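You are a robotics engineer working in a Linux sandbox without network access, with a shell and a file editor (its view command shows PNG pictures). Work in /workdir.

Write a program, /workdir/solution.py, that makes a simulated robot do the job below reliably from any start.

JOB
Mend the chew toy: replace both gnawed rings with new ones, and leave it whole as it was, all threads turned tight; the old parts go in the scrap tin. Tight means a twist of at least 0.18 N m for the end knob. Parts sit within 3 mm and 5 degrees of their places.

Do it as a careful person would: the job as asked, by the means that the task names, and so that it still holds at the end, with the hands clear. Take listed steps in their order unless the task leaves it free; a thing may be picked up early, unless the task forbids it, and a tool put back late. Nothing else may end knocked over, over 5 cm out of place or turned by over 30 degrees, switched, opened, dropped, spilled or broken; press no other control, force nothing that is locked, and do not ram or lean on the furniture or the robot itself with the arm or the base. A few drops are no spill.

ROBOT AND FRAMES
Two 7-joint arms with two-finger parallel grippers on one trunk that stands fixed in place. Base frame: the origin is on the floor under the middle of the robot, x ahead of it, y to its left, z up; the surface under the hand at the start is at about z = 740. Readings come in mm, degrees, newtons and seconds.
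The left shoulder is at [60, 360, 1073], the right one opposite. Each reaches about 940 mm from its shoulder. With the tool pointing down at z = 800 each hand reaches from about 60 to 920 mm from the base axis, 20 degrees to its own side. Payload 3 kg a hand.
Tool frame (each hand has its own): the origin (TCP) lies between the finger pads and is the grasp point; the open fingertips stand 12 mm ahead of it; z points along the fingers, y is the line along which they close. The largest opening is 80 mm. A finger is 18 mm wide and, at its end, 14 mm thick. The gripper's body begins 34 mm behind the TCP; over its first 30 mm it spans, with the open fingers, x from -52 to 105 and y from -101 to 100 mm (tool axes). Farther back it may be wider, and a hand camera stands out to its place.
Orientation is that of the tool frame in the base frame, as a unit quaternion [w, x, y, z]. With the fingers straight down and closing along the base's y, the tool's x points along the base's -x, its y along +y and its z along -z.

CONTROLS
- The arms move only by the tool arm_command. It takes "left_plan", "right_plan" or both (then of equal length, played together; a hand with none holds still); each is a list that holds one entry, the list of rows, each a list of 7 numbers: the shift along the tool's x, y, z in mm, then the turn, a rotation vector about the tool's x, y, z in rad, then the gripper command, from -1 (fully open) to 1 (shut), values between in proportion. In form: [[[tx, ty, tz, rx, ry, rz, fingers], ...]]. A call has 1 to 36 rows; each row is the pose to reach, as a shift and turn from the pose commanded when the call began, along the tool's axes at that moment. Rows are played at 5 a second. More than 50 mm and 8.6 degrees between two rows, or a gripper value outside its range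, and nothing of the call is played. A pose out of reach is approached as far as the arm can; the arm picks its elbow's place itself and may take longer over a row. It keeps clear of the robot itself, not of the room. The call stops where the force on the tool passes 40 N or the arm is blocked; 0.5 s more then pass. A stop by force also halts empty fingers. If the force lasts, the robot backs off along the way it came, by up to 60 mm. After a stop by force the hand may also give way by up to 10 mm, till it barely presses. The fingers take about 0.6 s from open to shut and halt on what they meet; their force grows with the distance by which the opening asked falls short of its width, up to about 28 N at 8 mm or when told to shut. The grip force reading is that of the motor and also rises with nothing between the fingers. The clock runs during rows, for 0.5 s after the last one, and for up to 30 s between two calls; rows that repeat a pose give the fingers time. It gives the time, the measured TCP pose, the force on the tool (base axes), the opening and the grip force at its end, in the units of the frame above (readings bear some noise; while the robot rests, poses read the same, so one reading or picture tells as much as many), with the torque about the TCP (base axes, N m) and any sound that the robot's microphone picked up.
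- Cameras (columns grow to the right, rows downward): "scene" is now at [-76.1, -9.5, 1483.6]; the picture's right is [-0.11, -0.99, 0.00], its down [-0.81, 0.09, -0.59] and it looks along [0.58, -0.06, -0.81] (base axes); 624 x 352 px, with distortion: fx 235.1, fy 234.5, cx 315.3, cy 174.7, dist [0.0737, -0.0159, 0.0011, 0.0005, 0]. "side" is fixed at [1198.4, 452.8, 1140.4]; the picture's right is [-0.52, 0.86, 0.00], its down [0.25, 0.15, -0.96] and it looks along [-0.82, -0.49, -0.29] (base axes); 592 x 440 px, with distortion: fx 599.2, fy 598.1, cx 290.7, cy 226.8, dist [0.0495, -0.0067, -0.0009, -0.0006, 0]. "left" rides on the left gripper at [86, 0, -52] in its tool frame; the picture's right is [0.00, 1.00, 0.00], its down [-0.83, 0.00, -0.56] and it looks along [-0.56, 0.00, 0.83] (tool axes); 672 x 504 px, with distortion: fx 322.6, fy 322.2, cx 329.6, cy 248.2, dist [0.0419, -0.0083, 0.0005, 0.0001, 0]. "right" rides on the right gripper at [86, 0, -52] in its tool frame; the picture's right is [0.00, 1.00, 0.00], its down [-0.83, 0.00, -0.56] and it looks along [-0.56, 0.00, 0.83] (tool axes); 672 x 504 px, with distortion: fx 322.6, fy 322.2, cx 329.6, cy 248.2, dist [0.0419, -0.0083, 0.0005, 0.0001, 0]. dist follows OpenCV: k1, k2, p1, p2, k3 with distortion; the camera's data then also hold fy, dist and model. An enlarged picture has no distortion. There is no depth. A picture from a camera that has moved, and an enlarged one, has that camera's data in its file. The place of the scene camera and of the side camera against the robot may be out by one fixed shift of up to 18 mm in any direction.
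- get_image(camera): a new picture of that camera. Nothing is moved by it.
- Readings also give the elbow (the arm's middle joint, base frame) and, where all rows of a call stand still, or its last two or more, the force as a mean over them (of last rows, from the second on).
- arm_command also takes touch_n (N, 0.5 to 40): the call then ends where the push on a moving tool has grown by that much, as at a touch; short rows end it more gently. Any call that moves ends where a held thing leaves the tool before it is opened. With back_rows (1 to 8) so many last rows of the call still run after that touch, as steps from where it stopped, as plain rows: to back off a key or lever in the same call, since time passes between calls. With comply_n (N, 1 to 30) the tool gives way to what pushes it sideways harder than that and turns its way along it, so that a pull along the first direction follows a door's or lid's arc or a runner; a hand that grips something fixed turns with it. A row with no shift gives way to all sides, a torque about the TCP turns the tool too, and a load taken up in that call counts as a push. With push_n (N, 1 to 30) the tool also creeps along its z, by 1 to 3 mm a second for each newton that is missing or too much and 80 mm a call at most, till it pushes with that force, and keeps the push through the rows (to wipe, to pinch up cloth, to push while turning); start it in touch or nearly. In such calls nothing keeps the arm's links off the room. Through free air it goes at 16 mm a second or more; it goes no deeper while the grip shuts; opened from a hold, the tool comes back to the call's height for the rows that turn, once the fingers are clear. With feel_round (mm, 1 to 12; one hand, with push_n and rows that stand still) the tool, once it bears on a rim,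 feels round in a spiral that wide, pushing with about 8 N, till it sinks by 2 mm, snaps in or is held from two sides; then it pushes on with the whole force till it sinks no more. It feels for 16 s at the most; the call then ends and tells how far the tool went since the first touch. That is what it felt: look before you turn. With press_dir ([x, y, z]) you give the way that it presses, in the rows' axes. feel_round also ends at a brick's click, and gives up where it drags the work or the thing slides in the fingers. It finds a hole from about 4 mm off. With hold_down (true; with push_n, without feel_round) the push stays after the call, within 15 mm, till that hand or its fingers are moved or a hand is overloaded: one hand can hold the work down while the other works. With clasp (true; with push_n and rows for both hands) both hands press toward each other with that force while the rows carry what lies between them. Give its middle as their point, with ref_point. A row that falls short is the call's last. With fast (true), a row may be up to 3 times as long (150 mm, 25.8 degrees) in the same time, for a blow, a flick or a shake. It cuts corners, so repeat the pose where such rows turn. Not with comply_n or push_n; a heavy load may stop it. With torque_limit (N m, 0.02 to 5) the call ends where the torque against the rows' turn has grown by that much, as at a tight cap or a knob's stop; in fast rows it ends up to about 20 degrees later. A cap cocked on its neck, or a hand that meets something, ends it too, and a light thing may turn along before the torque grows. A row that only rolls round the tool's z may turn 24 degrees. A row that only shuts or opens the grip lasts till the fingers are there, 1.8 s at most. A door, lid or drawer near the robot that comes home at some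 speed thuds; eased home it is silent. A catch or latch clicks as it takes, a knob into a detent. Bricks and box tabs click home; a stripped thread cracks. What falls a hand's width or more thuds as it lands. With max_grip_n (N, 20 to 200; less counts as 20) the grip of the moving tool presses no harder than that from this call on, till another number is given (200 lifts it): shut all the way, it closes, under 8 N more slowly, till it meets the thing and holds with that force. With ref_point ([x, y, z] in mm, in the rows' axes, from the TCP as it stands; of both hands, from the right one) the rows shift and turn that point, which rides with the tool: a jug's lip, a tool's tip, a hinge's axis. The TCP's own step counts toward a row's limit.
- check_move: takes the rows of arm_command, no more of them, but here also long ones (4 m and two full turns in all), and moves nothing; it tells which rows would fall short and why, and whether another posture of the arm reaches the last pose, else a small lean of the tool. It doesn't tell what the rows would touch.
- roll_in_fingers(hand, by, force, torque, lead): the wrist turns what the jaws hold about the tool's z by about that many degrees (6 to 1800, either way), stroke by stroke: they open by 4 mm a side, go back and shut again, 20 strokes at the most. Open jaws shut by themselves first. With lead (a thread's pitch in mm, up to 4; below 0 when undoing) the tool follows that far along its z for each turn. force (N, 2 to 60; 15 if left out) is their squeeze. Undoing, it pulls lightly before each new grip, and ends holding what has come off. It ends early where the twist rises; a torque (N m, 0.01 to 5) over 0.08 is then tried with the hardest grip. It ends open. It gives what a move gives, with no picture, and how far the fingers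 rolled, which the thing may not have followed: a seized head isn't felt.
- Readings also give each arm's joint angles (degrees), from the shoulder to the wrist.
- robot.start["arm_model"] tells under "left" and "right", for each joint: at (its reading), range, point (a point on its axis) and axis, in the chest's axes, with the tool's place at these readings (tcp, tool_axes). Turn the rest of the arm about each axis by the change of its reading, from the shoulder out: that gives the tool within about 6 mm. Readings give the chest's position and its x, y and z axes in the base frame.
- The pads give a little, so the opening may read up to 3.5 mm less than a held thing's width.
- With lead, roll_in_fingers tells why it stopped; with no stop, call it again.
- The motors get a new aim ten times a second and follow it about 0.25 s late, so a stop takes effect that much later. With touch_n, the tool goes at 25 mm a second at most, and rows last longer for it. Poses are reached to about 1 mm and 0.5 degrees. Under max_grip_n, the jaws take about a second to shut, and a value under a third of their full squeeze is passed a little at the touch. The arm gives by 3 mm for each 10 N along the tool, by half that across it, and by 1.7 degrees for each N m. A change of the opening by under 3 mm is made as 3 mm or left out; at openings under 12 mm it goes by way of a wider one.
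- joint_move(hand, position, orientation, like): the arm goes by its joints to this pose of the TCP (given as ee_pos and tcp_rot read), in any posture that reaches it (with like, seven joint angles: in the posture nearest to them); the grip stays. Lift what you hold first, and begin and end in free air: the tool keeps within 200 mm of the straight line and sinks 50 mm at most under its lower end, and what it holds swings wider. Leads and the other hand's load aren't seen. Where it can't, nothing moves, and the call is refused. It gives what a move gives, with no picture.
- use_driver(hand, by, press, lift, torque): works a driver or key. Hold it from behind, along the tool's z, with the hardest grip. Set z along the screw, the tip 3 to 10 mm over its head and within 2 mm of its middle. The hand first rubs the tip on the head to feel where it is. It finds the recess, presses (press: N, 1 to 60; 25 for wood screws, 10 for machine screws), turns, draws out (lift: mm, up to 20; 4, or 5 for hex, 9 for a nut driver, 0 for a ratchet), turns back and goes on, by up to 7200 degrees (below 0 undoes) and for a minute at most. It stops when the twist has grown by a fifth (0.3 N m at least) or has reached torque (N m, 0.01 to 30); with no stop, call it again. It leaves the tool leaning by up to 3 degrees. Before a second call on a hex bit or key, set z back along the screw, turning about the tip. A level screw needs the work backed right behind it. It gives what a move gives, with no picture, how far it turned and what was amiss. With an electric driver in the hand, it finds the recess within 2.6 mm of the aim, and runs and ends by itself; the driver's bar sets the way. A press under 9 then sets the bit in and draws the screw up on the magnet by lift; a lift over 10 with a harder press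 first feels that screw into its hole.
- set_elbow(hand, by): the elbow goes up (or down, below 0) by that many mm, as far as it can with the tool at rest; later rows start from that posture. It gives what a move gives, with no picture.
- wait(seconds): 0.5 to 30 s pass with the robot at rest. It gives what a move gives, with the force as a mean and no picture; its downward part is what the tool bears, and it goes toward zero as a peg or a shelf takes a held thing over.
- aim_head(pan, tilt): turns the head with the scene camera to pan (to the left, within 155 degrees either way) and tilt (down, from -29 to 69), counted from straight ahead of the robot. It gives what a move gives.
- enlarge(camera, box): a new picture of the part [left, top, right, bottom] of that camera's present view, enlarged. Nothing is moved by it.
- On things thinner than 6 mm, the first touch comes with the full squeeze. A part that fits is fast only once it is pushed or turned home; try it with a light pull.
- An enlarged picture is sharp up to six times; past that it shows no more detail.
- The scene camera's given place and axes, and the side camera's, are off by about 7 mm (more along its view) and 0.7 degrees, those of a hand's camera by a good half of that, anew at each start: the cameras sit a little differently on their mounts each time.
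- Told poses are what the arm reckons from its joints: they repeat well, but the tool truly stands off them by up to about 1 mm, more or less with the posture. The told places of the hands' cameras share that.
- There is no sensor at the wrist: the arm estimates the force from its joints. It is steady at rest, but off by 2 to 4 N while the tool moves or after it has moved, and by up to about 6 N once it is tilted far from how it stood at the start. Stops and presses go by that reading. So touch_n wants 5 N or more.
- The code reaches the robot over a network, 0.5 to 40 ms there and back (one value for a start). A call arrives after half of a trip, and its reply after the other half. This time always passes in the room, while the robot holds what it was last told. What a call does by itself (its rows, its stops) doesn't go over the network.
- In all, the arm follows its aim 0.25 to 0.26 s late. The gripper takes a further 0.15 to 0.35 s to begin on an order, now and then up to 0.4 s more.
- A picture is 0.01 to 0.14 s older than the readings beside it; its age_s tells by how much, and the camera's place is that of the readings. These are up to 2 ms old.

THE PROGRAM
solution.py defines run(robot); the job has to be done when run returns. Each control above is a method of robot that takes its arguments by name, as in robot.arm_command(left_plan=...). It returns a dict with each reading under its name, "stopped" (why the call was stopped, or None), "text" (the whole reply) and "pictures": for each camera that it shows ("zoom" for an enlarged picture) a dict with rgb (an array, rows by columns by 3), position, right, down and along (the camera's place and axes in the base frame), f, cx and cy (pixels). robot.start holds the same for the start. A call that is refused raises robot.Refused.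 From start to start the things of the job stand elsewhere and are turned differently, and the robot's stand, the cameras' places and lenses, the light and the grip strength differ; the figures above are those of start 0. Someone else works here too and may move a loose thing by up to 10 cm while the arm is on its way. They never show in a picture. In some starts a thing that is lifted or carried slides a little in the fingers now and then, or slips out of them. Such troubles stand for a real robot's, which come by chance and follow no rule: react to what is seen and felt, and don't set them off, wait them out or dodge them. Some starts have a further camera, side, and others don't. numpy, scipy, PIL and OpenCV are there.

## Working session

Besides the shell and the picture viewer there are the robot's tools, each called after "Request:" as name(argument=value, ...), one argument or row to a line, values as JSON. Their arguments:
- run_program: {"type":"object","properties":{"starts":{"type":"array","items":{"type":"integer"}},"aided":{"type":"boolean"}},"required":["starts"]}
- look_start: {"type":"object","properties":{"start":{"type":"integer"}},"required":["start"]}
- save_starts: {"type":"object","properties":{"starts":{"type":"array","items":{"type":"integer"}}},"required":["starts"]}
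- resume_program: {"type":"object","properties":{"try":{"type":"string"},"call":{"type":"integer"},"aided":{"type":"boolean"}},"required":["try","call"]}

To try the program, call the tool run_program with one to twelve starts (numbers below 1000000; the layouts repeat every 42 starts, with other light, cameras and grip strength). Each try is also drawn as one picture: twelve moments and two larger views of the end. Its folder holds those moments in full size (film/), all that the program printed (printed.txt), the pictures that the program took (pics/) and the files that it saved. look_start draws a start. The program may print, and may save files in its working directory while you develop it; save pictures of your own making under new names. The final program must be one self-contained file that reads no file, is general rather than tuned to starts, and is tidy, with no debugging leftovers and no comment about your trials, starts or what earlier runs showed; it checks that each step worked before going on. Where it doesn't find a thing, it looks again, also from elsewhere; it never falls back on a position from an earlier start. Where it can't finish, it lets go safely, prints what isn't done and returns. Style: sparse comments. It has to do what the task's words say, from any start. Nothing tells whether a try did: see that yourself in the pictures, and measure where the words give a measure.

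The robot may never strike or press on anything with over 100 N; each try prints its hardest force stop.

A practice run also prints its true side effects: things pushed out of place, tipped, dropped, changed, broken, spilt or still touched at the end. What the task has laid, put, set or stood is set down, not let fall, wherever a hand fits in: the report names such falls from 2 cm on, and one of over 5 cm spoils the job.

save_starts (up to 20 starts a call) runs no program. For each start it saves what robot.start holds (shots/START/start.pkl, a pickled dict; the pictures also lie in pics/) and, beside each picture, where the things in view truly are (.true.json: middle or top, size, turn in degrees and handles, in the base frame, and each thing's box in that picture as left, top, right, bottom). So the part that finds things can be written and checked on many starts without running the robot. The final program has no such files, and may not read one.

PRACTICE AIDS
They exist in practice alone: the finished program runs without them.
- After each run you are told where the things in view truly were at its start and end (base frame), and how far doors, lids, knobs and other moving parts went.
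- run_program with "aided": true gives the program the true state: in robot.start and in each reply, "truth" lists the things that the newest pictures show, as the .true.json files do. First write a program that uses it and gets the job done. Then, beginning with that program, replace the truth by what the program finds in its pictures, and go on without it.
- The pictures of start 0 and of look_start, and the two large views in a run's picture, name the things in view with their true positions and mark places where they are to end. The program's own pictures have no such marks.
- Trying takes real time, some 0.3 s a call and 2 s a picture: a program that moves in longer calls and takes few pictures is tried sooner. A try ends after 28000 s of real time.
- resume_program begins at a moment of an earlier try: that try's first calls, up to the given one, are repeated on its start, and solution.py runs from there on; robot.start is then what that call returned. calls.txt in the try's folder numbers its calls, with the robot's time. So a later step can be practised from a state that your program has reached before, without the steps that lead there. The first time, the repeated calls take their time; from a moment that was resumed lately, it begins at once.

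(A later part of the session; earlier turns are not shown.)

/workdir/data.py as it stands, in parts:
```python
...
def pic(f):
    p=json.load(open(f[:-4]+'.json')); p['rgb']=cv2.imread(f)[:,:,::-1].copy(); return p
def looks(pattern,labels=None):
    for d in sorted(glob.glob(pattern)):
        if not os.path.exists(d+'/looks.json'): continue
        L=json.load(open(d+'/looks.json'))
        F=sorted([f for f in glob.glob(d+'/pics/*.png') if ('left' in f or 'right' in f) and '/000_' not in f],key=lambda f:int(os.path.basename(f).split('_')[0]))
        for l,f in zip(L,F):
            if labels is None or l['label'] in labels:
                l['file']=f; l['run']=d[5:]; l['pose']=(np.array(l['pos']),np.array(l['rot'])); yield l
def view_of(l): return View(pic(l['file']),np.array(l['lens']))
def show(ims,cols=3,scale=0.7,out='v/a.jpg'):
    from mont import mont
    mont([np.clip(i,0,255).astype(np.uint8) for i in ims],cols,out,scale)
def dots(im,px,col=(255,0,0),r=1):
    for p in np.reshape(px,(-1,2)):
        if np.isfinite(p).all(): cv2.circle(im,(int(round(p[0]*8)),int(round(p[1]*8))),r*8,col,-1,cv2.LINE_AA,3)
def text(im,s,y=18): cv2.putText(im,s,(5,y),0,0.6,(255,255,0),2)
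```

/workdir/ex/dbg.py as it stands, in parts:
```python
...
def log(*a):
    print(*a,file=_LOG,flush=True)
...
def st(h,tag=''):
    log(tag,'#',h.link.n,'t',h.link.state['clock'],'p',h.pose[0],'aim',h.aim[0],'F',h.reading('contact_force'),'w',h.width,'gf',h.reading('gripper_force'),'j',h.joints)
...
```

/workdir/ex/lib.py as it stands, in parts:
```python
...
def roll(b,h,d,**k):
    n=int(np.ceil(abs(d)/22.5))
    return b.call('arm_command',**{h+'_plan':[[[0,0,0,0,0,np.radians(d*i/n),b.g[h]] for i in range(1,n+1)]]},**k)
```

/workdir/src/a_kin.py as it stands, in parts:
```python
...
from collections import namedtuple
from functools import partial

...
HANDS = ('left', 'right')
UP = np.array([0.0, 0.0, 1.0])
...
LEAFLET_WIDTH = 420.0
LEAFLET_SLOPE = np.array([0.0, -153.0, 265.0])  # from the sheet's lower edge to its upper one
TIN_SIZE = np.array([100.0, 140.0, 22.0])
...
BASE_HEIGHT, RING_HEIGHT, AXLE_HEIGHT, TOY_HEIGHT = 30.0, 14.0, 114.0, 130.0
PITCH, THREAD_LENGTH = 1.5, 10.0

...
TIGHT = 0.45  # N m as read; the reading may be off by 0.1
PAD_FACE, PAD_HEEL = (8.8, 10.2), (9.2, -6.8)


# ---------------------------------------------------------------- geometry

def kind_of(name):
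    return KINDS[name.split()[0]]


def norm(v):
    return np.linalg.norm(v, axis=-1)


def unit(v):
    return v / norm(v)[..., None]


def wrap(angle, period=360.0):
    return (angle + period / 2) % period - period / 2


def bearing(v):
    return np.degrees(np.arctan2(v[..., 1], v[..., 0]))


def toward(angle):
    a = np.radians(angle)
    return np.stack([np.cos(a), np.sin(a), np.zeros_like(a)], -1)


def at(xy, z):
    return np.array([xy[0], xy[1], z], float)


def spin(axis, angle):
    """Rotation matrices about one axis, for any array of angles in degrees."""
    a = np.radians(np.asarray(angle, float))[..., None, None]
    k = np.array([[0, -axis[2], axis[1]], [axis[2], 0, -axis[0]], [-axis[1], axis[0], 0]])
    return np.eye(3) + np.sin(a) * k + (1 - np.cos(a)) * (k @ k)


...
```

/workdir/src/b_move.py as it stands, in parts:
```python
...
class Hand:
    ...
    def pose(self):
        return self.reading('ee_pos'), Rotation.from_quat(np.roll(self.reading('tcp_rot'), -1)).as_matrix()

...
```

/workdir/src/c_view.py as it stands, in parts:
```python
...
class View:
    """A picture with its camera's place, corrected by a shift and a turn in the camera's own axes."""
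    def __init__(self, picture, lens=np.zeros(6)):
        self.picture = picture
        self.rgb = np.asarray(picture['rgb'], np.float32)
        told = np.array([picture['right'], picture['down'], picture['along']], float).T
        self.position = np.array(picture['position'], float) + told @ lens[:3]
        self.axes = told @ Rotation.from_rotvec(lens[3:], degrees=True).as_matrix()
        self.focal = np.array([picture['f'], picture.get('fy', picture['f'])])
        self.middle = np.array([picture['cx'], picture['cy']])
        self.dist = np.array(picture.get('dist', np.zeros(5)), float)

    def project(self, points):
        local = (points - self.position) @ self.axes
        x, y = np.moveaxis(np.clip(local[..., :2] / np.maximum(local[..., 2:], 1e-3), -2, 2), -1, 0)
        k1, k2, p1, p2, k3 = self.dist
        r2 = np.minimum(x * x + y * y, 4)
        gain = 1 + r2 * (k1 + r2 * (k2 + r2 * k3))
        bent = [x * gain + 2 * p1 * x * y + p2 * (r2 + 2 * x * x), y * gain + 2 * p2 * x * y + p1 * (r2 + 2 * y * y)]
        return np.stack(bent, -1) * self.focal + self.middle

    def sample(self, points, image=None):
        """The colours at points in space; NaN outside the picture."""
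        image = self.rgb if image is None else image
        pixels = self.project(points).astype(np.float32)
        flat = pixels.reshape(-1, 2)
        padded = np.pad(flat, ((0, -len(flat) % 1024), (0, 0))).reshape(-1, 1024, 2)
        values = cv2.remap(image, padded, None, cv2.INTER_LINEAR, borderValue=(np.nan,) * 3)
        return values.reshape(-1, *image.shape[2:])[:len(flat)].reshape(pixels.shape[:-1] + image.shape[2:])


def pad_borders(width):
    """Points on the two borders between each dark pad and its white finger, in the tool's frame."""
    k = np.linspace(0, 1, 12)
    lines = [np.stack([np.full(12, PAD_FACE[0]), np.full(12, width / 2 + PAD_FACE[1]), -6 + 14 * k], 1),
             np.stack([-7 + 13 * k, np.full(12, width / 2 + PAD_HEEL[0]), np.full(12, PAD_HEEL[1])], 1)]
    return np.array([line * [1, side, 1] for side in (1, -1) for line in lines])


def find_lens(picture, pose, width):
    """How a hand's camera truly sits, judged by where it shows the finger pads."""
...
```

```bash
cd /workdir && cp -r src src_v1 && python3 - <<'EOF'
s=open('src/c_view.py').read()
old=s[s.index("        self.dist = np.array"):s.index("    def project")]
new='''        self.dist = np.array(picture.get('dist', np.zeros(5)), float)
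        self.veil = np.zeros(self.rgb.shape[:2], np.float32)

    @cached_property
    def shades(self):
        return np.log(cv2.GaussianBlur(self.rgb, (0, 0), 0.7) + 15) + self.veil[..., None]

    @cached_property
    def masks(self):
        """Where each colour is. Hues count from the table's, which takes out the camera's cast."""
        hsv = cv2.cvtColor(cv2.GaussianBlur(self.rgb, (0, 0), 0.9) / 255, cv2.COLOR_RGB2HSV)
        hue, saturation, value = np.moveaxis(hsv, -1, 0)
        warm = (np.abs(hue - 33) < 10) & (np.abs(saturation - 0.48) < 0.18) & (value > 0.4)
        hue = hue - (np.median(hue[warm]) if warm.mean() > 0.05 else 32)
        return {name: ((np.abs(wrap(hue - middle)) <= span) & (saturation >= low) & (saturation <= high)
                       & (value > 0.12)) + self.veil for name, (middle, span, low, high) in COLOURS.items()}

    def hide(self, corners):
        """Blanks out a convex body."""
        cv2.fillConvexPoly(self.veil, cv2.convexHull(self.project(corners).round().astype(np.int32)), np.nan)

'''
s=s.replace(old,new)
s=s.replace('''    def sample(self, points, image=None):
        """The colours at points in space; NaN outside the picture."""
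        image = self.rgb if image is None else image
''','''    def sample(self, points, image):
        """An image's values at points in space; NaN outside the picture."""
''')
open('src/c_view.py','w').write(s)
s=open('src/a_kin.py').read()
s=s.replace("from functools import partial","from functools import cached_property, partial")
s=s.replace("PAD_FACE, PAD_HEEL = (8.8, 10.2), (9.2, -6.8)\n",'''PAD_FACE, PAD_HEEL = (8.8, 10.2), (9.2, -6.8)

COLOURS = {  # hue from the table's, its tolerance, least and greatest saturation
    'knob': (138, 40, 0.17, 1.0), 'nub': (-11, 10, 0.66, 1.0), 'spacer': (238, 40, 0.25, 1.0),
    'treat': (21, 17, 0.1, 0.52), 'gnawed': (-5, 7, 0.38, 0.68), 'wood': (0, 5, 0.2, 0.68), 'pale': (0, 180, 0.0, 0.3)}
''')
s=s.replace("PITCH, THREAD_LENGTH = 1.5, 10.0","AXLE_RADIUS, HOLE_RADIUS, PITCH, THREAD_LENGTH = 6.0, 7.0, 1.5, 10.0")
open('src/a_kin.py','w').write(s)
EOF
cat > src/d_find.py <<'EOF'


# ---------------------------------------------------------------- finding shapes

# faces: (colour, points, the share of them that has to show it); drop: how far a border sinks where it faces the camera
Shape = namedtuple('Shape', 'faces border normals drop')
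Sight = namedtuple('Sight', 'score place')  # a place is x, y and a turn


def circles(radii, z, count=12):
    return np.concatenate([radius * toward(np.arange(count) * 360 / count) + z * UP for radius in radii])


def round_shape(faces, *rims):
    """A shape with round borders, each given as radius, height and drop."""
    rays = toward(np.arange(0, 360, 11.25))
    return Shape(faces, np.concatenate([radius * rays + z * UP for radius, z, _ in rims]),
                 np.tile(rays, (len(rims), 1)), np.repeat([drop for *_, drop in rims], len(rays)))


def part_shape(name, z):
    """A ring or the knob, lying flat with its underside at a height."""
    radius, height, _ = kind_of(name)
    top = z + height
    if name == 'knob':
        return round_shape([('knob', circles([21], top), 0.8), ('pale', circles([5, 11], top), 0.2)],
                           (radius - 1, top - 2, height - 4))
    return round_shape([(name.split()[0], circles([15], top), 0.8)], (radius, top - 1, height - 2), (HOLE_RADIUS, top, 0))


def axle_shape(ring, low, high):
    """The axle where it stands out of its topmost ring."""
    return round_shape([('knob', circles([2], high - 2, 4), 0.9), (ring.split()[0], circles([13, 18], low), 0.7)],
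                       (AXLE_RADIUS, high - 2, high - 2 - low))


def rectangle_shape(middle, long, short):
    """A pale rectangle, given by its middle and its half sides."""
    k = np.linspace(-0.8, 0.8, 12)[:, None]
    sides = ((long, short), (-long, short), (short, long), (-short, long))
    face = [middle + a * long + b * short for a in (-0.7, -0.25, 0.25, 0.7) for b in (-0.6, 0, 0.6)]
    return Shape([('pale', np.array(face), 0.75)], np.concatenate([middle + out + k * along for out, along in sides]),
                 np.repeat([unit(out) for out, _ in sides], len(k), 0), np.zeros(4 * len(k)))


def tin_shape(table):
    return rectangle_shape((table + TIN_SIZE[2]) * UP, *np.diag(TIN_SIZE / 2)[1::-1])


def leaflet_shape(table):
    sheet = rectangle_shape(table * UP + LEAFLET_SLOPE / 2, np.array([LEAFLET_WIDTH / 2, 0, 0]), LEAFLET_SLOPE / 2)
    sheet.faces.append(('wood', np.array([(x, 25, table) for x in range(-160, 161, 40)]), 0.5))
    return sheet


def grid(middle, reach, step, turns=(0,)):
    steps = np.arange(-reach, reach + step / 2, step)
    return np.stack(np.meshgrid(middle[0] + steps, middle[1] + steps, turns), -1).reshape(-1, 3)


def placed(points, places):
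    return points @ spin(UP, -places[..., 2]) + places[..., None, :] * [1, 1, 0]


def outline(view, shape, places):
    points, normals = placed(shape.border, places), placed(shape.normals, places * UP)
    facing = ((view.position - points) * normals).sum(-1) > 0
    return points - (facing * shape.drop)[..., None] * UP, normals


def seen_mean(values):
    """The mean of what is in view, lessened where that is under two thirds."""
    return np.nansum(values, -1) / np.maximum(np.isfinite(values).sum(-1), values.shape[-1] * 2 / 3)


def rate(view, shape, places, blur):
    """From 0 to 1, how well the colours and the edges in a picture bear out the shape at each place."""
    scores = np.ones(len(places))
    for chunk in np.array_split(np.arange(len(places)), len(places) // 10000 + 1):
        for colour, points, share in shape.faces:
            if len(chunk):
                shown = seen_mean(view.sample(placed(points, places[chunk]), view.masks[colour])) / share
                scores[chunk] *= np.minimum(shown, 1) * (shown > 0.55)
                chunk = chunk[shown > 0.55]
        if len(chunk):
            points, normals = outline(view, shape, places[chunk])
            inner, outer = (view.sample(points + side * blur * normals, view.shades) for side in (-1, 1))
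            scores[chunk] *= seen_mean(np.tanh((norm(inner - outer) / 0.25) ** 2))
    return scores


def refine(view, shape, place, reach):
    """Draws a shape's border to the strongest edges near it."""
    points, normals = outline(view, shape, place)
    offsets = np.linspace(-reach, reach, 33)
    profile = view.sample(points[:, None] + offsets[:, None] * normals[:, None], view.shades)
    slope = norm(np.gradient(profile, axis=1)) * (1 - 0.5 * (offsets / reach) ** 2)
    clear = np.isfinite(slope).all(1)
    if clear.sum() < 10:
        return place
    points, normals = points[clear], normals[clear]
    edges = view.project(points + offsets[slope[clear].argmax(1), None] * normals)
    sink = (points - placed(shape.border[clear], place)) * UP
    tangents = np.cross(normals, np.cross(*placed(shape.normals[[0, 24]], place * UP)))
    across = unit(view.project(points + tangents) - view.project(points))[:, ::-1] * [1, -1]
    across *= (norm(points - view.position) / view.focal[0])[:, None]

    def misses(change):
        moved = placed(shape.border[clear], place + change[:3]) + sink + change[3] * normals
        return np.append(((view.project(moved) - edges) * across).sum(-1), change[2:] * [0.3, 0.5])

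    return place + least_squares(misses, np.zeros(4), loss='soft_l1', f_scale=reach / 8).x[:3]


def find(view, shape, places, step, count=1):
    """The best sights of a shape among places that lie a step apart."""
    scores, sights = rate(view, shape, places, step), []
    while len(sights) < count + 2 and scores.max(initial=0) > 0.3:
        place = places[scores.argmax()]
        scores[norm((places - place)[:, :2]) < 30] = 0
        for reach in (1.5 * step + 1, 0.5 * step + 1.5):
            place = refine(view, shape, place, reach)
        blur = max(1.5, 1.6 * norm(view.position - placed(shape.border, place).mean(0)) / view.focal[0])
        sights.append(Sight(rate(view, shape, place[None], blur)[0], place))
    return sorted(sights, key=lambda sight: -sight.score)[:count]


def hide_fingers(view, pose, width):
    for side, (near, far) in itertools.product((1, -1), (((-1, 16, 14), (-1, 19, -8)), ((6, 19, -8), (16, 46, -36)))):
        corners = [(x, side * (width / 2 + y), z) for *span, z in (near, far) for y in span for x in (-12, 12)]
        view.hide(pose[0] + np.array(corners) @ pose[1].T)
EOF
cat > /tmp/c.py <<'EOF'
exec(open('data.py').read())
ims=[]
for l in list(looks('runs/024_start[35]',('fingers','spot','knob')))[::3][:6]:
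    v=view_of(l); hide_fingers(v,l['pose'],l['width']); im=v.rgb.copy(); im[np.isnan(v.veil)]*=[1,0.5,0.5]; ims.append(im)
show(ims,3,0.7)
EOF
python3 /tmp/c.py
```

```text
(no output)
```

View /workdir/v/a.jpg

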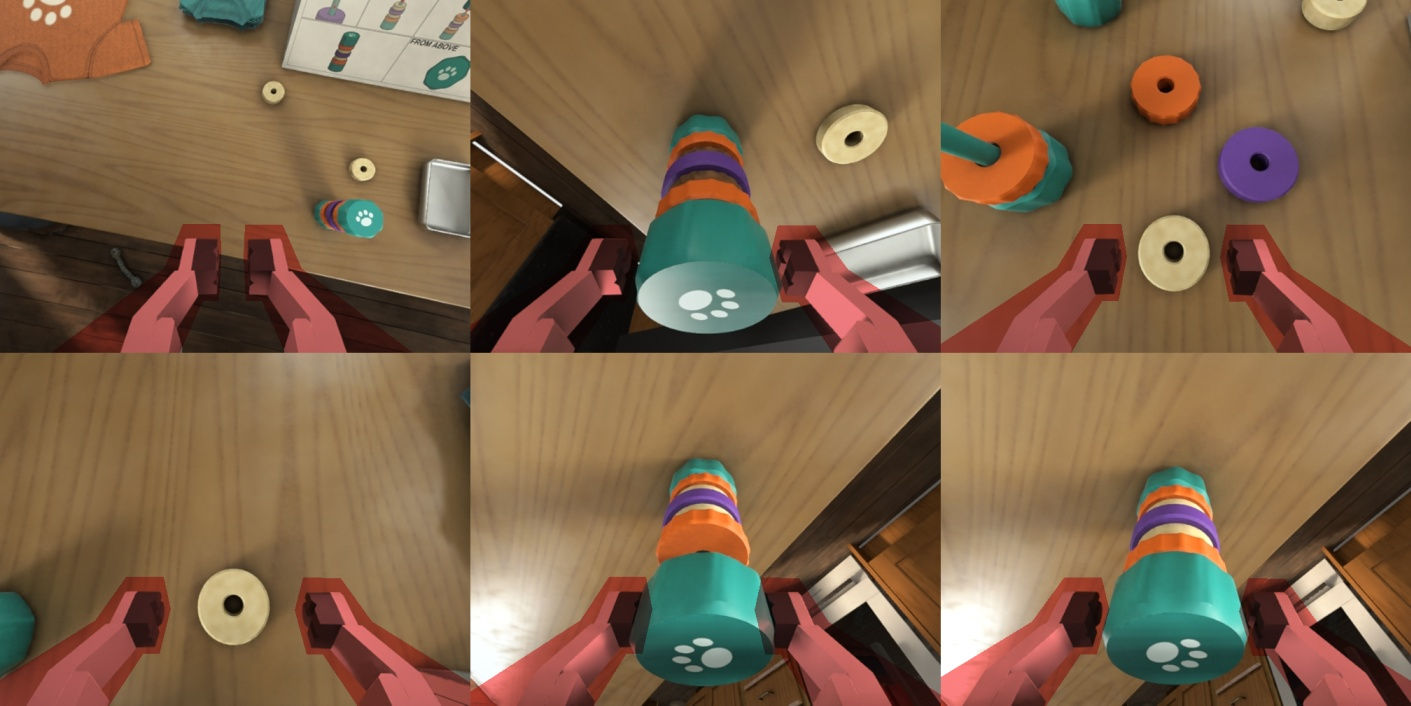

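```bash
cd /workdir && sed -i 's/(((-1, 16, 14), (-1, 19, -8)), ((6, 19, -8), (16, 46, -36)))/(((-1, 16, 12), (-1, 18, -8)), ((7, 18, -8), (18, 41, -36)))/; s/for x in (-12, 12)\]$/for x in (-10.5, 10.5)]/' src/d_find.py && cat > t_close.py <<'EOF'
exec(open('data.py').read())
pat=sys.argv[1]; what=sys.argv[2].split(',')
res={}; bad=[]
def near(l,key,p):
    T=[t for t in l['truth'] if key in t['name']]
    return np.array(min(T,key=lambda t:norm(np.array(t['centre'])-p))['centre']) if T else None
for l in looks(pat,what):
    v=view_of(l); p,R=l['pose']; hide_fingers(v,l['pose'],l['width']); lab=l['label']; t0=time.time()
    if lab=='spot':
        n=l['name']; c=near(l,n.split()[0],p-50*UP); sh=part_shape(n,740); P=grid(p,120,3); key='spot '+n.split()[0]; step=3
    elif lab=='knob':
        c=near(l,'knob',p)
        if p[2]<890: continue
        sh=part_shape('knob',840); P=grid(p,120,3); key='knob'; step=3
    elif lab=='axle':
        c=near(l,'axle',p); sh=axle_shape(l['stack'][-1],770+14*len(l['stack']),854); P=grid(c+1.1,120,2); key='axle '+l['stack'][-1]; step=2
        if abs(R[2,2])>0.95: continue
    elif lab=='held':
        c=near(l,'ring',p); sh=part_shape(l['name'],p[2]-16.2); P=grid(p,14,1.5); key='held '+l['name'].split()[0]; step=1.5
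    elif lab=='tin':
        c=near(l,'tin',p); sh=tin_shape(740); P=grid(p,120,6,range(0,180,6)); key='tin'; step=6
    S=find(v,sh,P,step,2); dt=time.time()-t0
    hd=bearing(R[:,0])
    e=(S[0].place-c)[:2]@spin(UP,hd)[:2,:2] if S else np.array([99,99])
    res.setdefault(key,[]).append([*e,S[0].score if S else 0,S[1].score if len(S)>1 and norm((S[1].place-S[0].place)[:2])>10 else 0,dt])
    if norm(e)>float(sys.argv[3]) or S[0].score<0.6:
        im=v.rgb.astype(np.uint8)
        if S: dots(im,v.project(outline(v,sh,S[0].place)[0]),(255,0,0),2)
        text(im,f"{l['run']} {l['n']} {key} {e.round(1)} {S[0].score if S else 0:.2f}"); bad.append(im)
for k,r in sorted(res.items()):
    r=np.array(r); print(f'{k:14s}',len(r),'err mean',r[:,:2].mean(0),'sd',r[:,:2].std(0),'max',np.abs(r[:,:2]).max(0),'score',np.percentile(r[:,2],[0,50]),'2nd',r[:,3].max().round(2),'t',r[:,4].max().round(2))
print(len(bad),'bad')
if bad: show(bad[:12],4 if len(bad)>6 else 3,0.6)
EOF
python3 t_close.py 'runs/02[14]*' spot,knob,axle,held,tin 2.5
```

```text
axle gnawed 1  12 err mean [-1.19 -0.16] sd [1.04 0.53] max [3.5  0.97] score [1. 1.] 2nd 0.6 t 0.09
axle gnawed 2  12 err mean [-0.92 -0.03] sd [0.83 0.44] max [2.87 0.85] score [1. 1.] 2nd 0.63 t 0.09
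axle nub 1     11 err mean [-1.26  0.06] sd [1.44 0.42] max [4.52 1.14] score [1. 1.] 2nd 0.0 t 0.06
axle nub 2     11 err mean [-1.    0.23] sd [0.99 0.76] max [2.1  2.21] score [1. 1.] 2nd 0.0 t 0.07
axle spacer    22 err mean [-1.32  0.13] sd [1.19 0.49] max [3.82 1.5 ] score [1. 1.] 2nd 0.0 t 0.08
axle treat 1   10 err mean [-1.75 -0.05] sd [0.43 0.7 ] max [2.66 1.63] score [1. 1.] 2nd 0.0 t 0.07
axle treat 2   10 err mean [-1.21  0.19] sd [0.49 0.99] max [1.86 2.32] score [1. 1.] 2nd 0.0 t 0.07
held nub       10 err mean [-0.51  0.07] sd [1.01 0.61] max [1.7  1.22] score [1. 1.] 2nd 0.0 t 0.07
held spacer    10 err mean [-0.86 -0.04] sd [0.71 0.81] max [2.61 1.45] score [1. 1.] 2nd 0.0 t 0.06
held treat     20 err mean [-0.83 -0.09] sd [0.85 0.59] max [3.02 1.13] score [0.89 0.97] 2nd 0.0 t 0.07
knob           16 err mean [-0.96 -0.2 ] sd [1.11 1.04] max [3.56 2.62] score [0.82 0.99] 2nd 0.21 t 0.08
spot knob      4 err mean [-1.02 -0.06] sd [0.65 0.56] max [2.05 0.98] score [0.97 0.99] 2nd 0.0 t 0.06
spot nub       5 err mean [-0.81 -0.14] sd [0.47 0.49] max [1.35 0.94] score [1. 1.] 2nd 0.49 t 0.09
spot spacer    5 err mean [-1.47  0.17] sd [0.59 0.46] max [2.62 0.84] score [1. 1.] 2nd 0.23 t 0.08
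spot treat     12 err mean [  1.35 -11.97] sd [ 8.1  39.32] max [ 28.16 142.35] score [0.25 1.  ] 2nd 0.55 t 0.09
tin            12 err mean [3.12 1.33] sd [ 9.22 19.15] max [27.9  56.81] score [0.26 0.57] 2nd 0.49 t 0.32
26 bad
```

View /workdir/v/a.jpg

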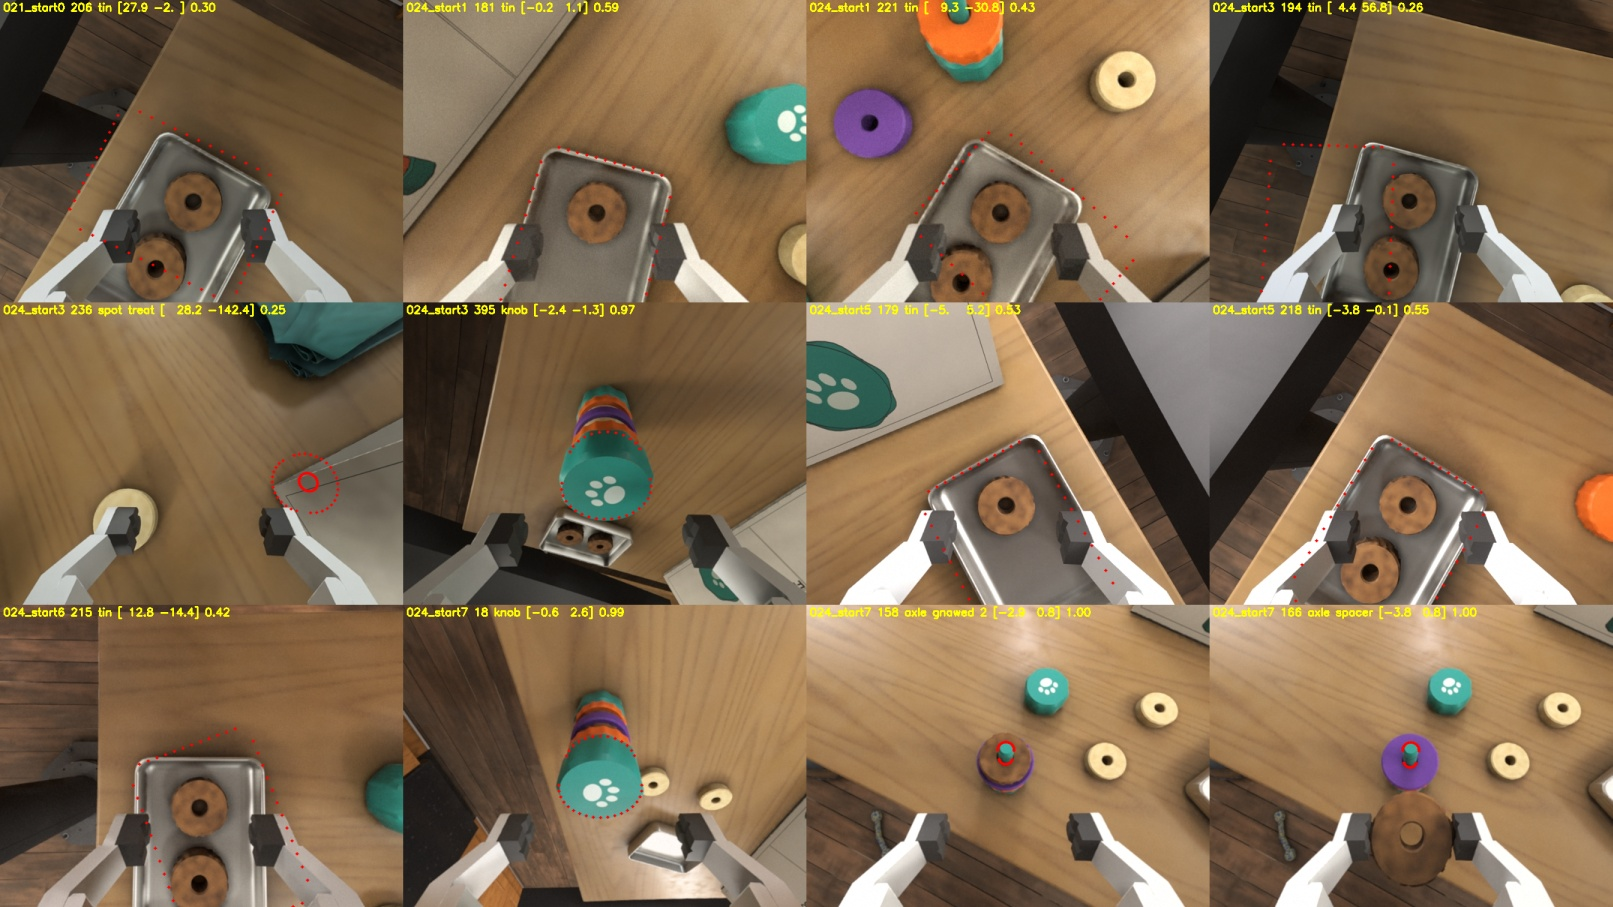

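```bash
cd /workdir && cat > t_cal.py <<'EOF'
exec(open('data.py').read())
def near(l,key,p):
    T=[t for t in l['truth'] if key in t['name']]
    return np.array(min(T,key=lambda t:norm(np.array(t['centre'])-p))['centre']) if T else None
O=[]
for l in looks(sys.argv[1],('spot','knob','axle','held','survey')):
    v=view_of(l); p,R=l['pose']; hide_fingers(v,l['pose'],l['width']); lab=l['label']
    jobs=[]
    for t in l['truth']:
        k={'new':'treat','nub':'nub','spacer':'spacer','end':'knob'}.get(t['name'].split()[0]); c=np.array(t['centre'])
        if k and (c[2]<756 or (k=='knob' and c[2]<856 and p[2]>890)) and not t['tilt']:
            z=c[2]-kind_of(k).height/2; jobs.append((k,part_shape(k,z),c+UP*(4 if k!='knob' else 0)))
    if lab=='axle' and abs(R[2,2])<0.95:
        c=near(l,'axle',p); lo=770+14*len(l['stack']); jobs.append(('axle',axle_shape(l['stack'][-1],lo,854),at(c,(lo+852)/2)))
    if lab=='held':
        c=near(l,'ring',p); jobs.append(('held',part_shape(l['name'],c[2]-7),c+6*UP))
    for k,sh,c in jobs:
        S=find(v,sh,grid(c,12,2),2)
        if S and S[0].score>0.93 and np.isfinite(v.sample(outline(v,sh,S[0].place)[0],v.veil)).mean()>0.85:
            O.append(dict(run=l['run'],hand=l['hand'],n=l['n'],k=k,lab=lab,c=c,px=v.project(at(S[0].place,c[2])),pic={k:x for k,x in v.picture.items() if k!='rgb'}|{'rgb':np.zeros((2,2,3))},lens=np.array(l['lens']),e=(S[0].place-c)[:2]@spin(UP,bearing(R[:,0]))[:2,:2]))
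pickle.dump(O,open('/tmp/O.pkl','wb'))
EOF
python3 t_cal.py 'runs/02[14]*'; cat > /tmp/c.py <<'EOF'
exec(open('data.py').read())
O=pickle.load(open('/tmp/O.pkl','rb'))
for o in O:
    if o['run']=='024_start7' and o['k'] in('axle','held'): print(o['n'],o['hand'],o['k'],o['e'],o['pic']['age_s'],end=' | ')
print()
for key in sorted({(o['run'],o['hand']) for o in O}):
    G=[o for o in O if (o['run'],o['hand'])==key]
    if len(G)<15: continue
    def f(x): return np.concatenate([(View(o['pic'],x).project(o['c'])-o['px'])*norm(o['c']-o['pic']['position'])/322 for o in G])
    r=least_squares(f,G[0]['lens'],loss='soft_l1')
    print(key,len(G),'lens',G[0]['lens'],'diff',r.x-G[0]['lens'],'rms',f(G[0]['lens']).std().round(2),r.fun.std().round(2))
EOF
python3 /tmp/c.py
```

```text
140 left axle [-2.16 -0.06] 0.137 | 147 left axle [-2.3  -0.62] 0.13 | 158 left axle [-2.85  0.87] 0.111 | 166 left axle [-3.83  0.83] 0.131 | 177 left axle [-3.7   0.47] 0.129 | 184 left axle [-2.94  0.21] 0.132 | 195 left axle [-3.64  0.91] 0.132 | 202 left axle [-3.21  1.08] 0.112 | 221 left axle [-4.51 -0.16] 0.132 | 231 left axle [-1.49  0.57] 0.133 | 243 left axle [-2.7  1.3] 0.106 | 253 left axle [-3.24  0.59] 0.137 | 267 left axle [1.23 1.49] 0.129 | 277 left axle [-0.81  2.37] 0.126 | 290 left axle [-0.21  1.63] 0.134 | 294 left held [0.91 0.53] 0.119 | 299 left axle [1.63 2.25] 0.12 | 
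('021_start0', 'left') 48 lens [3.95 1.42 0.21 0.   0.   0.21] diff [-0.5  -1.3   2.92 -0.35 -0.    0.04] rms 1.43 0.71
('024_start1', 'left') 64 lens [ 2.54 -3.62  4.85  0.    0.    0.35] diff [-1.3  -1.24  1.88 -0.07  0.52 -0.24] rms 1.7 0.49
('024_start3', 'left') 81 lens [-1.91  0.99 -9.28  0.    0.   -0.31] diff [ 1.34 -2.07  2.78 -0.61 -0.46  0.11] rms 2.17 0.52
('024_start5', 'left') 31 lens [-1.5   1.64 -0.17  0.    0.   -0.23] diff [ 0.21 -0.94  2.17 -0.12 -0.2  -0.37] rms 1.26 0.74
('024_start6', 'left') 71 lens [-1.51  1.15 -1.23  0.    0.   -0.05] diff [-0.65 -1.33  2.5  -0.4   0.26 -0.12] rms 1.33 0.53
('024_start7', 'left') 68 lens [-2.56 -0.82 -9.73  0.    0.    0.19] diff [ 0.41 -1.15  1.84  0.17  0.05  0.  ] rms 1.82 1.28
```

```bash
cd /workdir && cat > /tmp/c.py <<'EOF'
exec(open('data.py').read())
# lens from differing widths: tells the lateral pad offset apart from the depth
for face,heel in (((8.8,10.2),(9.2,-6.8)),((9.0,9.0),(8.1,-6.3)),((8.3,10.2),(9.2,-4.3))):
    PAD_FACE,PAD_HEEL=face,heel
    D=[]
    for l in looks('runs/02[14]*',('fingers',)):
        d='runs/'+l['run']; s=int(d.split('start')[1]); st=pickle.load(open(f'shots/{s}/start.pkl','rb')); h='left'
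        p=np.array(st[h+'_ee_pos']); R=Rotation.from_quat(np.roll(st[h+'_tcp_rot'],-1)).as_matrix()
        a,ra=find_lens(st['pictures'][h],(p,R),80); b,rb=find_lens(pic(l['file']),l['pose'],l['width'])
        D.append([*(a-l['lens'])[:3],*(b-a)[:3],ra.std(),rb.std()])
    print(face,heel,np.median(D,0),np.std(D,0))
EOF
python3 /tmp/c.py
```

```text
(8.8, 10.2) (9.2, -6.8) [ 0.   -0.   -0.   -0.17 -1.05 -3.36  0.17  0.34] [0.   0.02 0.05 0.55 0.36 0.26 0.03 0.12]
(9.0, 9.0) (8.1, -6.3) [-0.07  0.5   2.17 -0.41  1.1   0.82  0.16  0.36] [1.52 1.54 2.89 1.82 1.47 2.78 0.31 0.15]
(8.3, 10.2) (9.2, -4.3) [ 0.01 -1.05  2.31 -0.16 -1.26 -3.66  1.02  1.1 ] [0.01 0.04 0.06 0.57 0.41 0.26 0.12 0.13]
```

```bash
cd /workdir && cat > /tmp/c.py <<'EOF'
exec(open('data.py').read())
L=list(looks('runs/02[14]*',('fingers',)))
ST=[pickle.load(open(f"shots/{int(l['run'].split('start')[1])}/start.pkl",'rb')) for l in L]
def ev(x,verbose=False):
    global PAD_FACE,PAD_HEEL
    PAD_FACE,PAD_HEEL=x[:2],x[2:]
    D=[]
    for l,st in zip(L,ST):
        h='left';p=np.array(st[h+'_ee_pos']); R=Rotation.from_quat(np.roll(st[h+'_tcp_rot'],-1)).as_matrix()
        a,ra=find_lens(st['pictures'][h],(p,R),80); b,rb=find_lens(pic(l['file']),l['pose'],l['width'])
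        D.append([*(a-l['lens'])[:3],*(b-a)[:3],ra.std(),rb.std()])
    if verbose: print(np.array(D))
    return np.median(D,0)
for x in ((8.9,9.27,8.4,-5.9),(8.2,9.27,8.4,-6.3),(8.2,9.27,8.6,-6.8),(7.8,9.27,8.6,-6.8)):
    print(x,ev(np.array(x)))
ev(np.array(x),True)
EOF
python3 /tmp/c.py
```

```text
(8.9, 9.27, 8.4, -5.9) [ 0.02  0.14  2.09 -0.35  0.3  -0.5   0.32  0.35]
(8.2, 9.27, 8.4, -6.3) [ 0.01  0.98  2.17 -0.34  0.3  -0.5   0.19  0.38]
(8.2, 9.27, 8.6, -6.8) [ 0.    1.37  1.6  -0.45  0.65 -0.74  0.25  0.83]
(7.8, 9.27, 8.6, -6.8) [ 0.    1.71  1.82 -0.41  0.62 -0.7   0.25  0.97]
[[-0.03  1.68  1.82 -0.93  0.84 -0.37  0.25  0.97]
 [-0.03  1.8   1.85 -0.41  0.22 -0.7   0.26  0.31]
 [ 0.    1.71  1.97  0.76  0.62 -0.47  0.2   0.86]
 [-0.05  1.71  1.82 -1.52  1.   -0.32  0.31  1.02]
 [ 0.03  1.67  1.82  0.16  1.02 -0.88  0.22  1.14]
 [ 0.02  1.63  1.76  0.38  0.48 -0.79  0.31  0.66]
 [ 0.04  1.75  1.97 -0.42  0.52 -0.81  0.16  0.98]]
```

```bash
cd /workdir && sed -i 's/^PAD_FACE, PAD_HEEL = .*/PAD_FACE, PAD_HEEL = (9.55, 9.2), (8.3, -5.15)  # where a pad borders on its finger: x and y, y and z/' src/a_kin.py && cat > /tmp/c.py <<'EOF'
exec(open('data.py').read())
D={};R_=[]
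for s in range(44):
    st=pickle.load(open(f'shots/{s}/start.pkl','rb'))
    for h in HANDS:
        p=np.array(st[h+'_ee_pos']); R=Rotation.from_quat(np.roll(st[h+'_tcp_rot'],-1)).as_matrix()
        D[s,h],r=find_lens(st['pictures'][h],(p,R),80); R_.append(r.std())
A=np.array(list(D.values())); print(A.mean(0),A.std(0),np.abs(A).max(0),np.percentile(R_,[50,90,100]))
for d in glob.glob('runs/02[14]*'):
    L=json.load(open(d+'/looks.json'))
    for l in L: l['lens']=D[int(d.split('start')[1]),l['hand']].tolist()
    json.dump(L,open(d+'/looks.json','w'))
EOF
python3 /tmp/c.py; python3 t_close.py 'runs/02[14]*' spot,knob,axle,held 2.5
```

```text
[-0.18 -0.21  0.06  0.    0.    0.08] [2.53 2.59 5.22 0.   0.   0.31] [ 6.09 11.72 14.58  0.    0.    0.97] [0.98 1.05 1.33]
axle gnawed 1  12 err mean [-0.42 -0.19] sd [1.06 0.52] max [2.83 0.94] score [1. 1.] 2nd 0.59 t 0.09
axle gnawed 2  12 err mean [-0.22 -0.05] sd [0.83 0.42] max [2.2  0.79] score [1. 1.] 2nd 0.63 t 0.1
axle nub 1     11 err mean [-0.5   0.08] sd [1.42 0.41] max [3.74 1.1 ] score [1. 1.] 2nd 0.0 t 0.07
axle nub 2     11 err mean [-0.31  0.21] sd [0.97 0.76] max [2.3  2.22] score [1. 1.] 2nd 0.0 t 0.07
axle spacer    22 err mean [-0.61  0.1 ] sd [1.17 0.48] max [3.05 1.47] score [1. 1.] 2nd 0.0 t 0.06
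axle treat 1   10 err mean [-0.98 -0.04] sd [0.43 0.67] max [1.9  1.54] score [1. 1.] 2nd 0.0 t 0.07
axle treat 2   10 err mean [-0.5   0.19] sd [0.49 0.98] max [1.16 2.32] score [1. 1.] 2nd 0.0 t 0.07
held nub       10 err mean [1.03 0.06] sd [0.98 0.61] max [3.26 1.22] score [0.97 0.99] 2nd 0.0 t 0.06
held spacer    10 err mean [ 1.06 -0.06] sd [0.69 0.84] max [2.14 1.42] score [0.99 1.  ] 2nd 0.0 t 0.07
held treat     20 err mean [ 0.82 -0.07] sd [0.83 0.58] max [2.69 1.11] score [0.9  0.97] 2nd 0.0 t 0.07
knob           16 err mean [ 0.6  -0.19] sd [1.11 1.05] max [3.05 2.67] score [1. 1.] 2nd 0.26 t 0.07
spot knob      4 err mean [ 0.38 -0.14] sd [0.67 0.51] max [1.18 0.98] score [1. 1.] 2nd 0.0 t 0.06
spot nub       5 err mean [ 0.81 -0.12] sd [0.47 0.47] max [1.64 0.89] score [1. 1.] 2nd 0.45 t 0.09
spot spacer    5 err mean [0.14 0.19] sd [0.57 0.44] max [0.97 0.86] score [1. 1.] 2nd 0.2 t 0.08
spot treat     12 err mean [  3.42 -13.54] sd [ 9.59 44.54] max [ 35.17 161.27] score [0.29 1.  ] 2nd 0.55 t 0.1
14 bad
```

```bash
cd /workdir && sed -i 's/^PAD_FACE, PAD_HEEL = (9.55, 9.2), (8.3, -5.15)/PAD_FACE, PAD_HEEL = (9.0, 9.2), (8.25, -5.4)/' src/a_kin.py && sed -i 's/-6 + 14 \* k\]/-4.5 + 13.5 * k]/' src/c_view.py && sed -i 's/(AXLE_RADIUS, high - 2, high - 2 - low))/(AXLE_RADIUS, high - 5, high - 5 - low))/' src/d_find.py && python3 /tmp/c.py; python3 t_close.py 'runs/02[14]*' spot,knob,axle,held 2.5; cat > /tmp/d.py <<'EOF'
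exec(open('data.py').read())
ims=[]
for l in list(looks('runs/024_start[13]',('axle',)))[::3][:12]:
    v=view_of(l); c=np.array([t for t in l['truth'] if 'axle' in t['name']][0]['centre'])
    sh=axle_shape(l['stack'][-1],770+14*len(l['stack']),854); S=find(v,sh,grid(c,20,2),2)
    if not S: continue
    px=v.project(outline(v,sh,S[0].place)[0]); o=(px.mean(0)-40).astype(int)
    im=cv2.resize(v.rgb[o[1]:o[1]+80,o[0]:o[0]+80],None,fx=4,fy=4); dots(im,(px-o+0.5)*4-0.5,(255,255,0),2); ims.append(im)
show(ims,6,0.8)
EOF
python3 /tmp/d.py
```

```text
[-0.18  0.38  0.21  0.    0.    0.07] [2.53 2.59 5.22 0.   0.   0.31] [ 6.09 11.09 14.69  0.    0.    0.93] [0.18 0.24 0.95]
axle gnawed 1  12 err mean [-0.52 -0.13] sd [1.08 0.52] max [2.87 0.96] score [1. 1.] 2nd 0.65 t 0.1
axle gnawed 2  12 err mean [-0.27 -0.04] sd [0.8  0.45] max [2.11 0.89] score [1. 1.] 2nd 0.65 t 0.09
axle nub 1     11 err mean [-0.63  0.15] sd [1.42 0.38] max [3.84 1.12] score [1. 1.] 2nd 0.0 t 0.06
axle nub 2     11 err mean [-0.32  0.25] sd [0.94 0.74] max [2.19 2.14] score [1. 1.] 2nd 0.0 t 0.06
axle spacer    22 err mean [-0.65  0.13] sd [1.2  0.48] max [3.16 1.42] score [1. 1.] 2nd 0.0 t 0.06
axle treat 1   10 err mean [-1.1  -0.02] sd [0.4  0.62] max [2.05 1.31] score [1. 1.] 2nd 0.0 t 0.07
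axle treat 2   10 err mean [-0.62  0.22] sd [0.48 0.96] max [1.26 2.3 ] score [1. 1.] 2nd 0.0 t 0.06
held nub       10 err mean [0.55 0.04] sd [0.95 0.63] max [2.51 1.2 ] score [0.98 0.99] 2nd 0.0 t 0.06
held spacer    10 err mean [0.28 0.01] sd [0.59 0.81] max [1.29 1.42] score [1. 1.] 2nd 0.0 t 0.06
held treat     20 err mean [ 0.33 -0.07] sd [0.84 0.58] max [2.21 1.11] score [0.9  0.97] 2nd 0.0 t 0.06
knob           16 err mean [-0.17 -0.2 ] sd [1.1  1.04] max [2.82 2.58] score [1. 1.] 2nd 0.26 t 0.08
spot knob      4 err mean [-0.39 -0.1 ] sd [0.68 0.53] max [1.47 0.97] score [1. 1.] 2nd 0.0 t 0.06
spot nub       5 err mean [ 0.31 -0.12] sd [0.47 0.47] max [1.14 0.92] score [1. 1.] 2nd 0.46 t 0.09
spot spacer    5 err mean [-0.37  0.19] sd [0.59 0.44] max [1.52 0.83] score [1. 1.] 2nd 0.23 t 0.07
spot treat     12 err mean [ 0.21 -0.51] sd [0.74 1.41] max [1.96 4.89] score [0.34 1.  ] 2nd 0.4 t 0.11
13 bad
```

View /workdir/v/a.jpg

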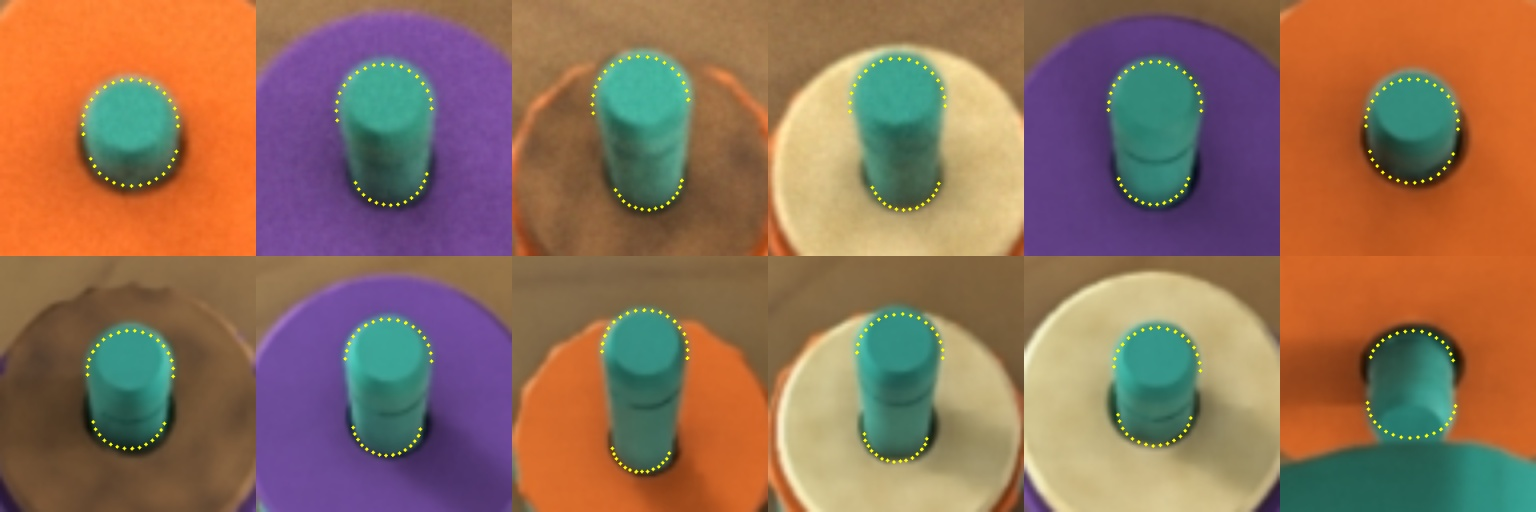

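```bash
cd /workdir && sed -i 's/(AXLE_RADIUS, high - 5, high - 5 - low))/(AXLE_RADIUS, high - 2, high + 1 - low))/' src/d_find.py && cat > /tmp/c.py <<'EOF'
exec(open('data.py').read())
ims=[]
def chk(P,pose,w,tag,ref=None):
    lens,r=find_lens(P,pose,w)
    if r.std()>0.45 or (ref is not None and np.abs(lens-ref)[:3].max()>1.5):
        v=View(P,lens); im=v.rgb.copy(); dots(im,v.project(pose[0]+pad_borders(w)@pose[1].T)); im=im[290:]; text(im,f'{tag} {lens[:3].round(1)} {r.std():.2f}'); ims.append(im)
    return lens,r.std()
for s in range(44):
    st=pickle.load(open(f'shots/{s}/start.pkl','rb'))
    for h in HANDS:
        p=np.array(st[h+'_ee_pos']); R=Rotation.from_quat(np.roll(st[h+'_tcp_rot'],-1)).as_matrix()
        chk(st['pictures'][h],(p,R),80,f'{s} {h}')
E=[]
for l in looks('runs/02[14]*',('survey','spot')):
    a,r=chk(pic(l['file']),l['pose'],l['width'],l['run']+l['label'],np.array(l['lens'])); E.append([*(a-l['lens'])[:3],r])
print(len(E),np.median(E,0),np.percentile(np.abs(E),[90,100],axis=0),len(ims))
show(ims[:12],3,0.75)
EOF
python3 /tmp/c.py; cat > t_survey.py <<'EOF'
exec(open('data.py').read())
for d in sorted(glob.glob(sys.argv[1])):
    L=list(looks(d,('survey',)))
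    T={}
    for l in L:
        for t in l['truth']: T[t['name'],tuple(t['centre'])]=t
    T=list(T.values()); g=lambda k:[t for t in T if k in t['name']]
    lf=g('leaflet')[0]; yaw=wrap(lf['yaw']+180); foot=np.array(lf['centre'])+96.5*toward(yaw+90)
    print(d)
    for i,l in enumerate(L):
        v=view_of(l); hide_fingers(v,l['pose'],l['width']); t0=time.time(); out=''
        if i==0:
            S=find(v,leaflet_shape(740),grid((600,-150),360,12,range(-60,61,4)),12,2); leaf=S[0].place
            print('  leaflet',[(round(s.score,2),(s.place-at(foot,yaw)).round(1)) for s in S],round(time.time()-t0,2))
        v.hide(placed(leaflet_shape(740).border,leaf))
        for key,sh,P,step,n in (('knob',part_shape('knob',840),grid((620,30),420,4),4,2),('new',part_shape('treat',740),grid((620,30),420,3),3,3),('tin',tin_shape(740),grid((620,30),420,8,range(0,180,8)),8,2)):
            S=find(v,sh,P,step,n); out+=f' | {key}'
            for s in S:
                t=min(g(key),key=lambda t:norm(s.place[:2]-t['centre'][:2])); out+=f" {s.score:.2f}:{norm(s.place[:2]-t['centre'][:2]):.0f}"+(f"/{wrap(s.place[2]-t['yaw'],180):.0f}" if key=='tin' else '')
        print('  ',out,round(time.time()-t0,1))
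EOF
python3 t_survey.py 'runs/02[14]*'
```

```text
47 [-0.32 -0.08  0.09  0.21] [[0.72 0.36 0.45 0.3 ]
 [1.52 0.71 0.62 1.05]] 5
runs/021_start0
  leaflet [(np.float64(0.83), array([-0.5, -2.5, -0.9])), (np.float64(0.82), array([ 0.9, -2.2, -1.3]))] 0.71
    | knob 1.00:0 0.72:328 | new 1.00:2 0.93:3 0.61:252 | tin 0.74:12/-13 0.69:270/-88 2.1
    | knob 1.00:2 | new 1.00:2 1.00:3 0.29:250 | tin 0.99:1/0 0.46:28/-83 0.7
    | knob 1.00:1 | new 1.00:2 0.94:2 0.26:189 | tin 0.97:3/2 0.91:20/0 0.7
runs/024_start1
  leaflet [(np.float64(0.83), array([ 1.9, -1.1,  0.1])), (np.float64(0.79), array([ 7.7,  5.4, -2. ]))] 1.01Traceback (most recent call last):
  File "/workdir/t_survey.py", line 19, in <module>
    t=min(g(key),key=lambda t:norm(s.place[:2]-t['centre'][:2])); out+=f" {s.score:.2f}:{norm(s.place[:2]-t['centre'][:2]):.0f}"+(f"/{wrap(s.place[2]-t['yaw'],180):.0f}" if key=='tin' else '')
ValueError: min() iterable argument is empty
```

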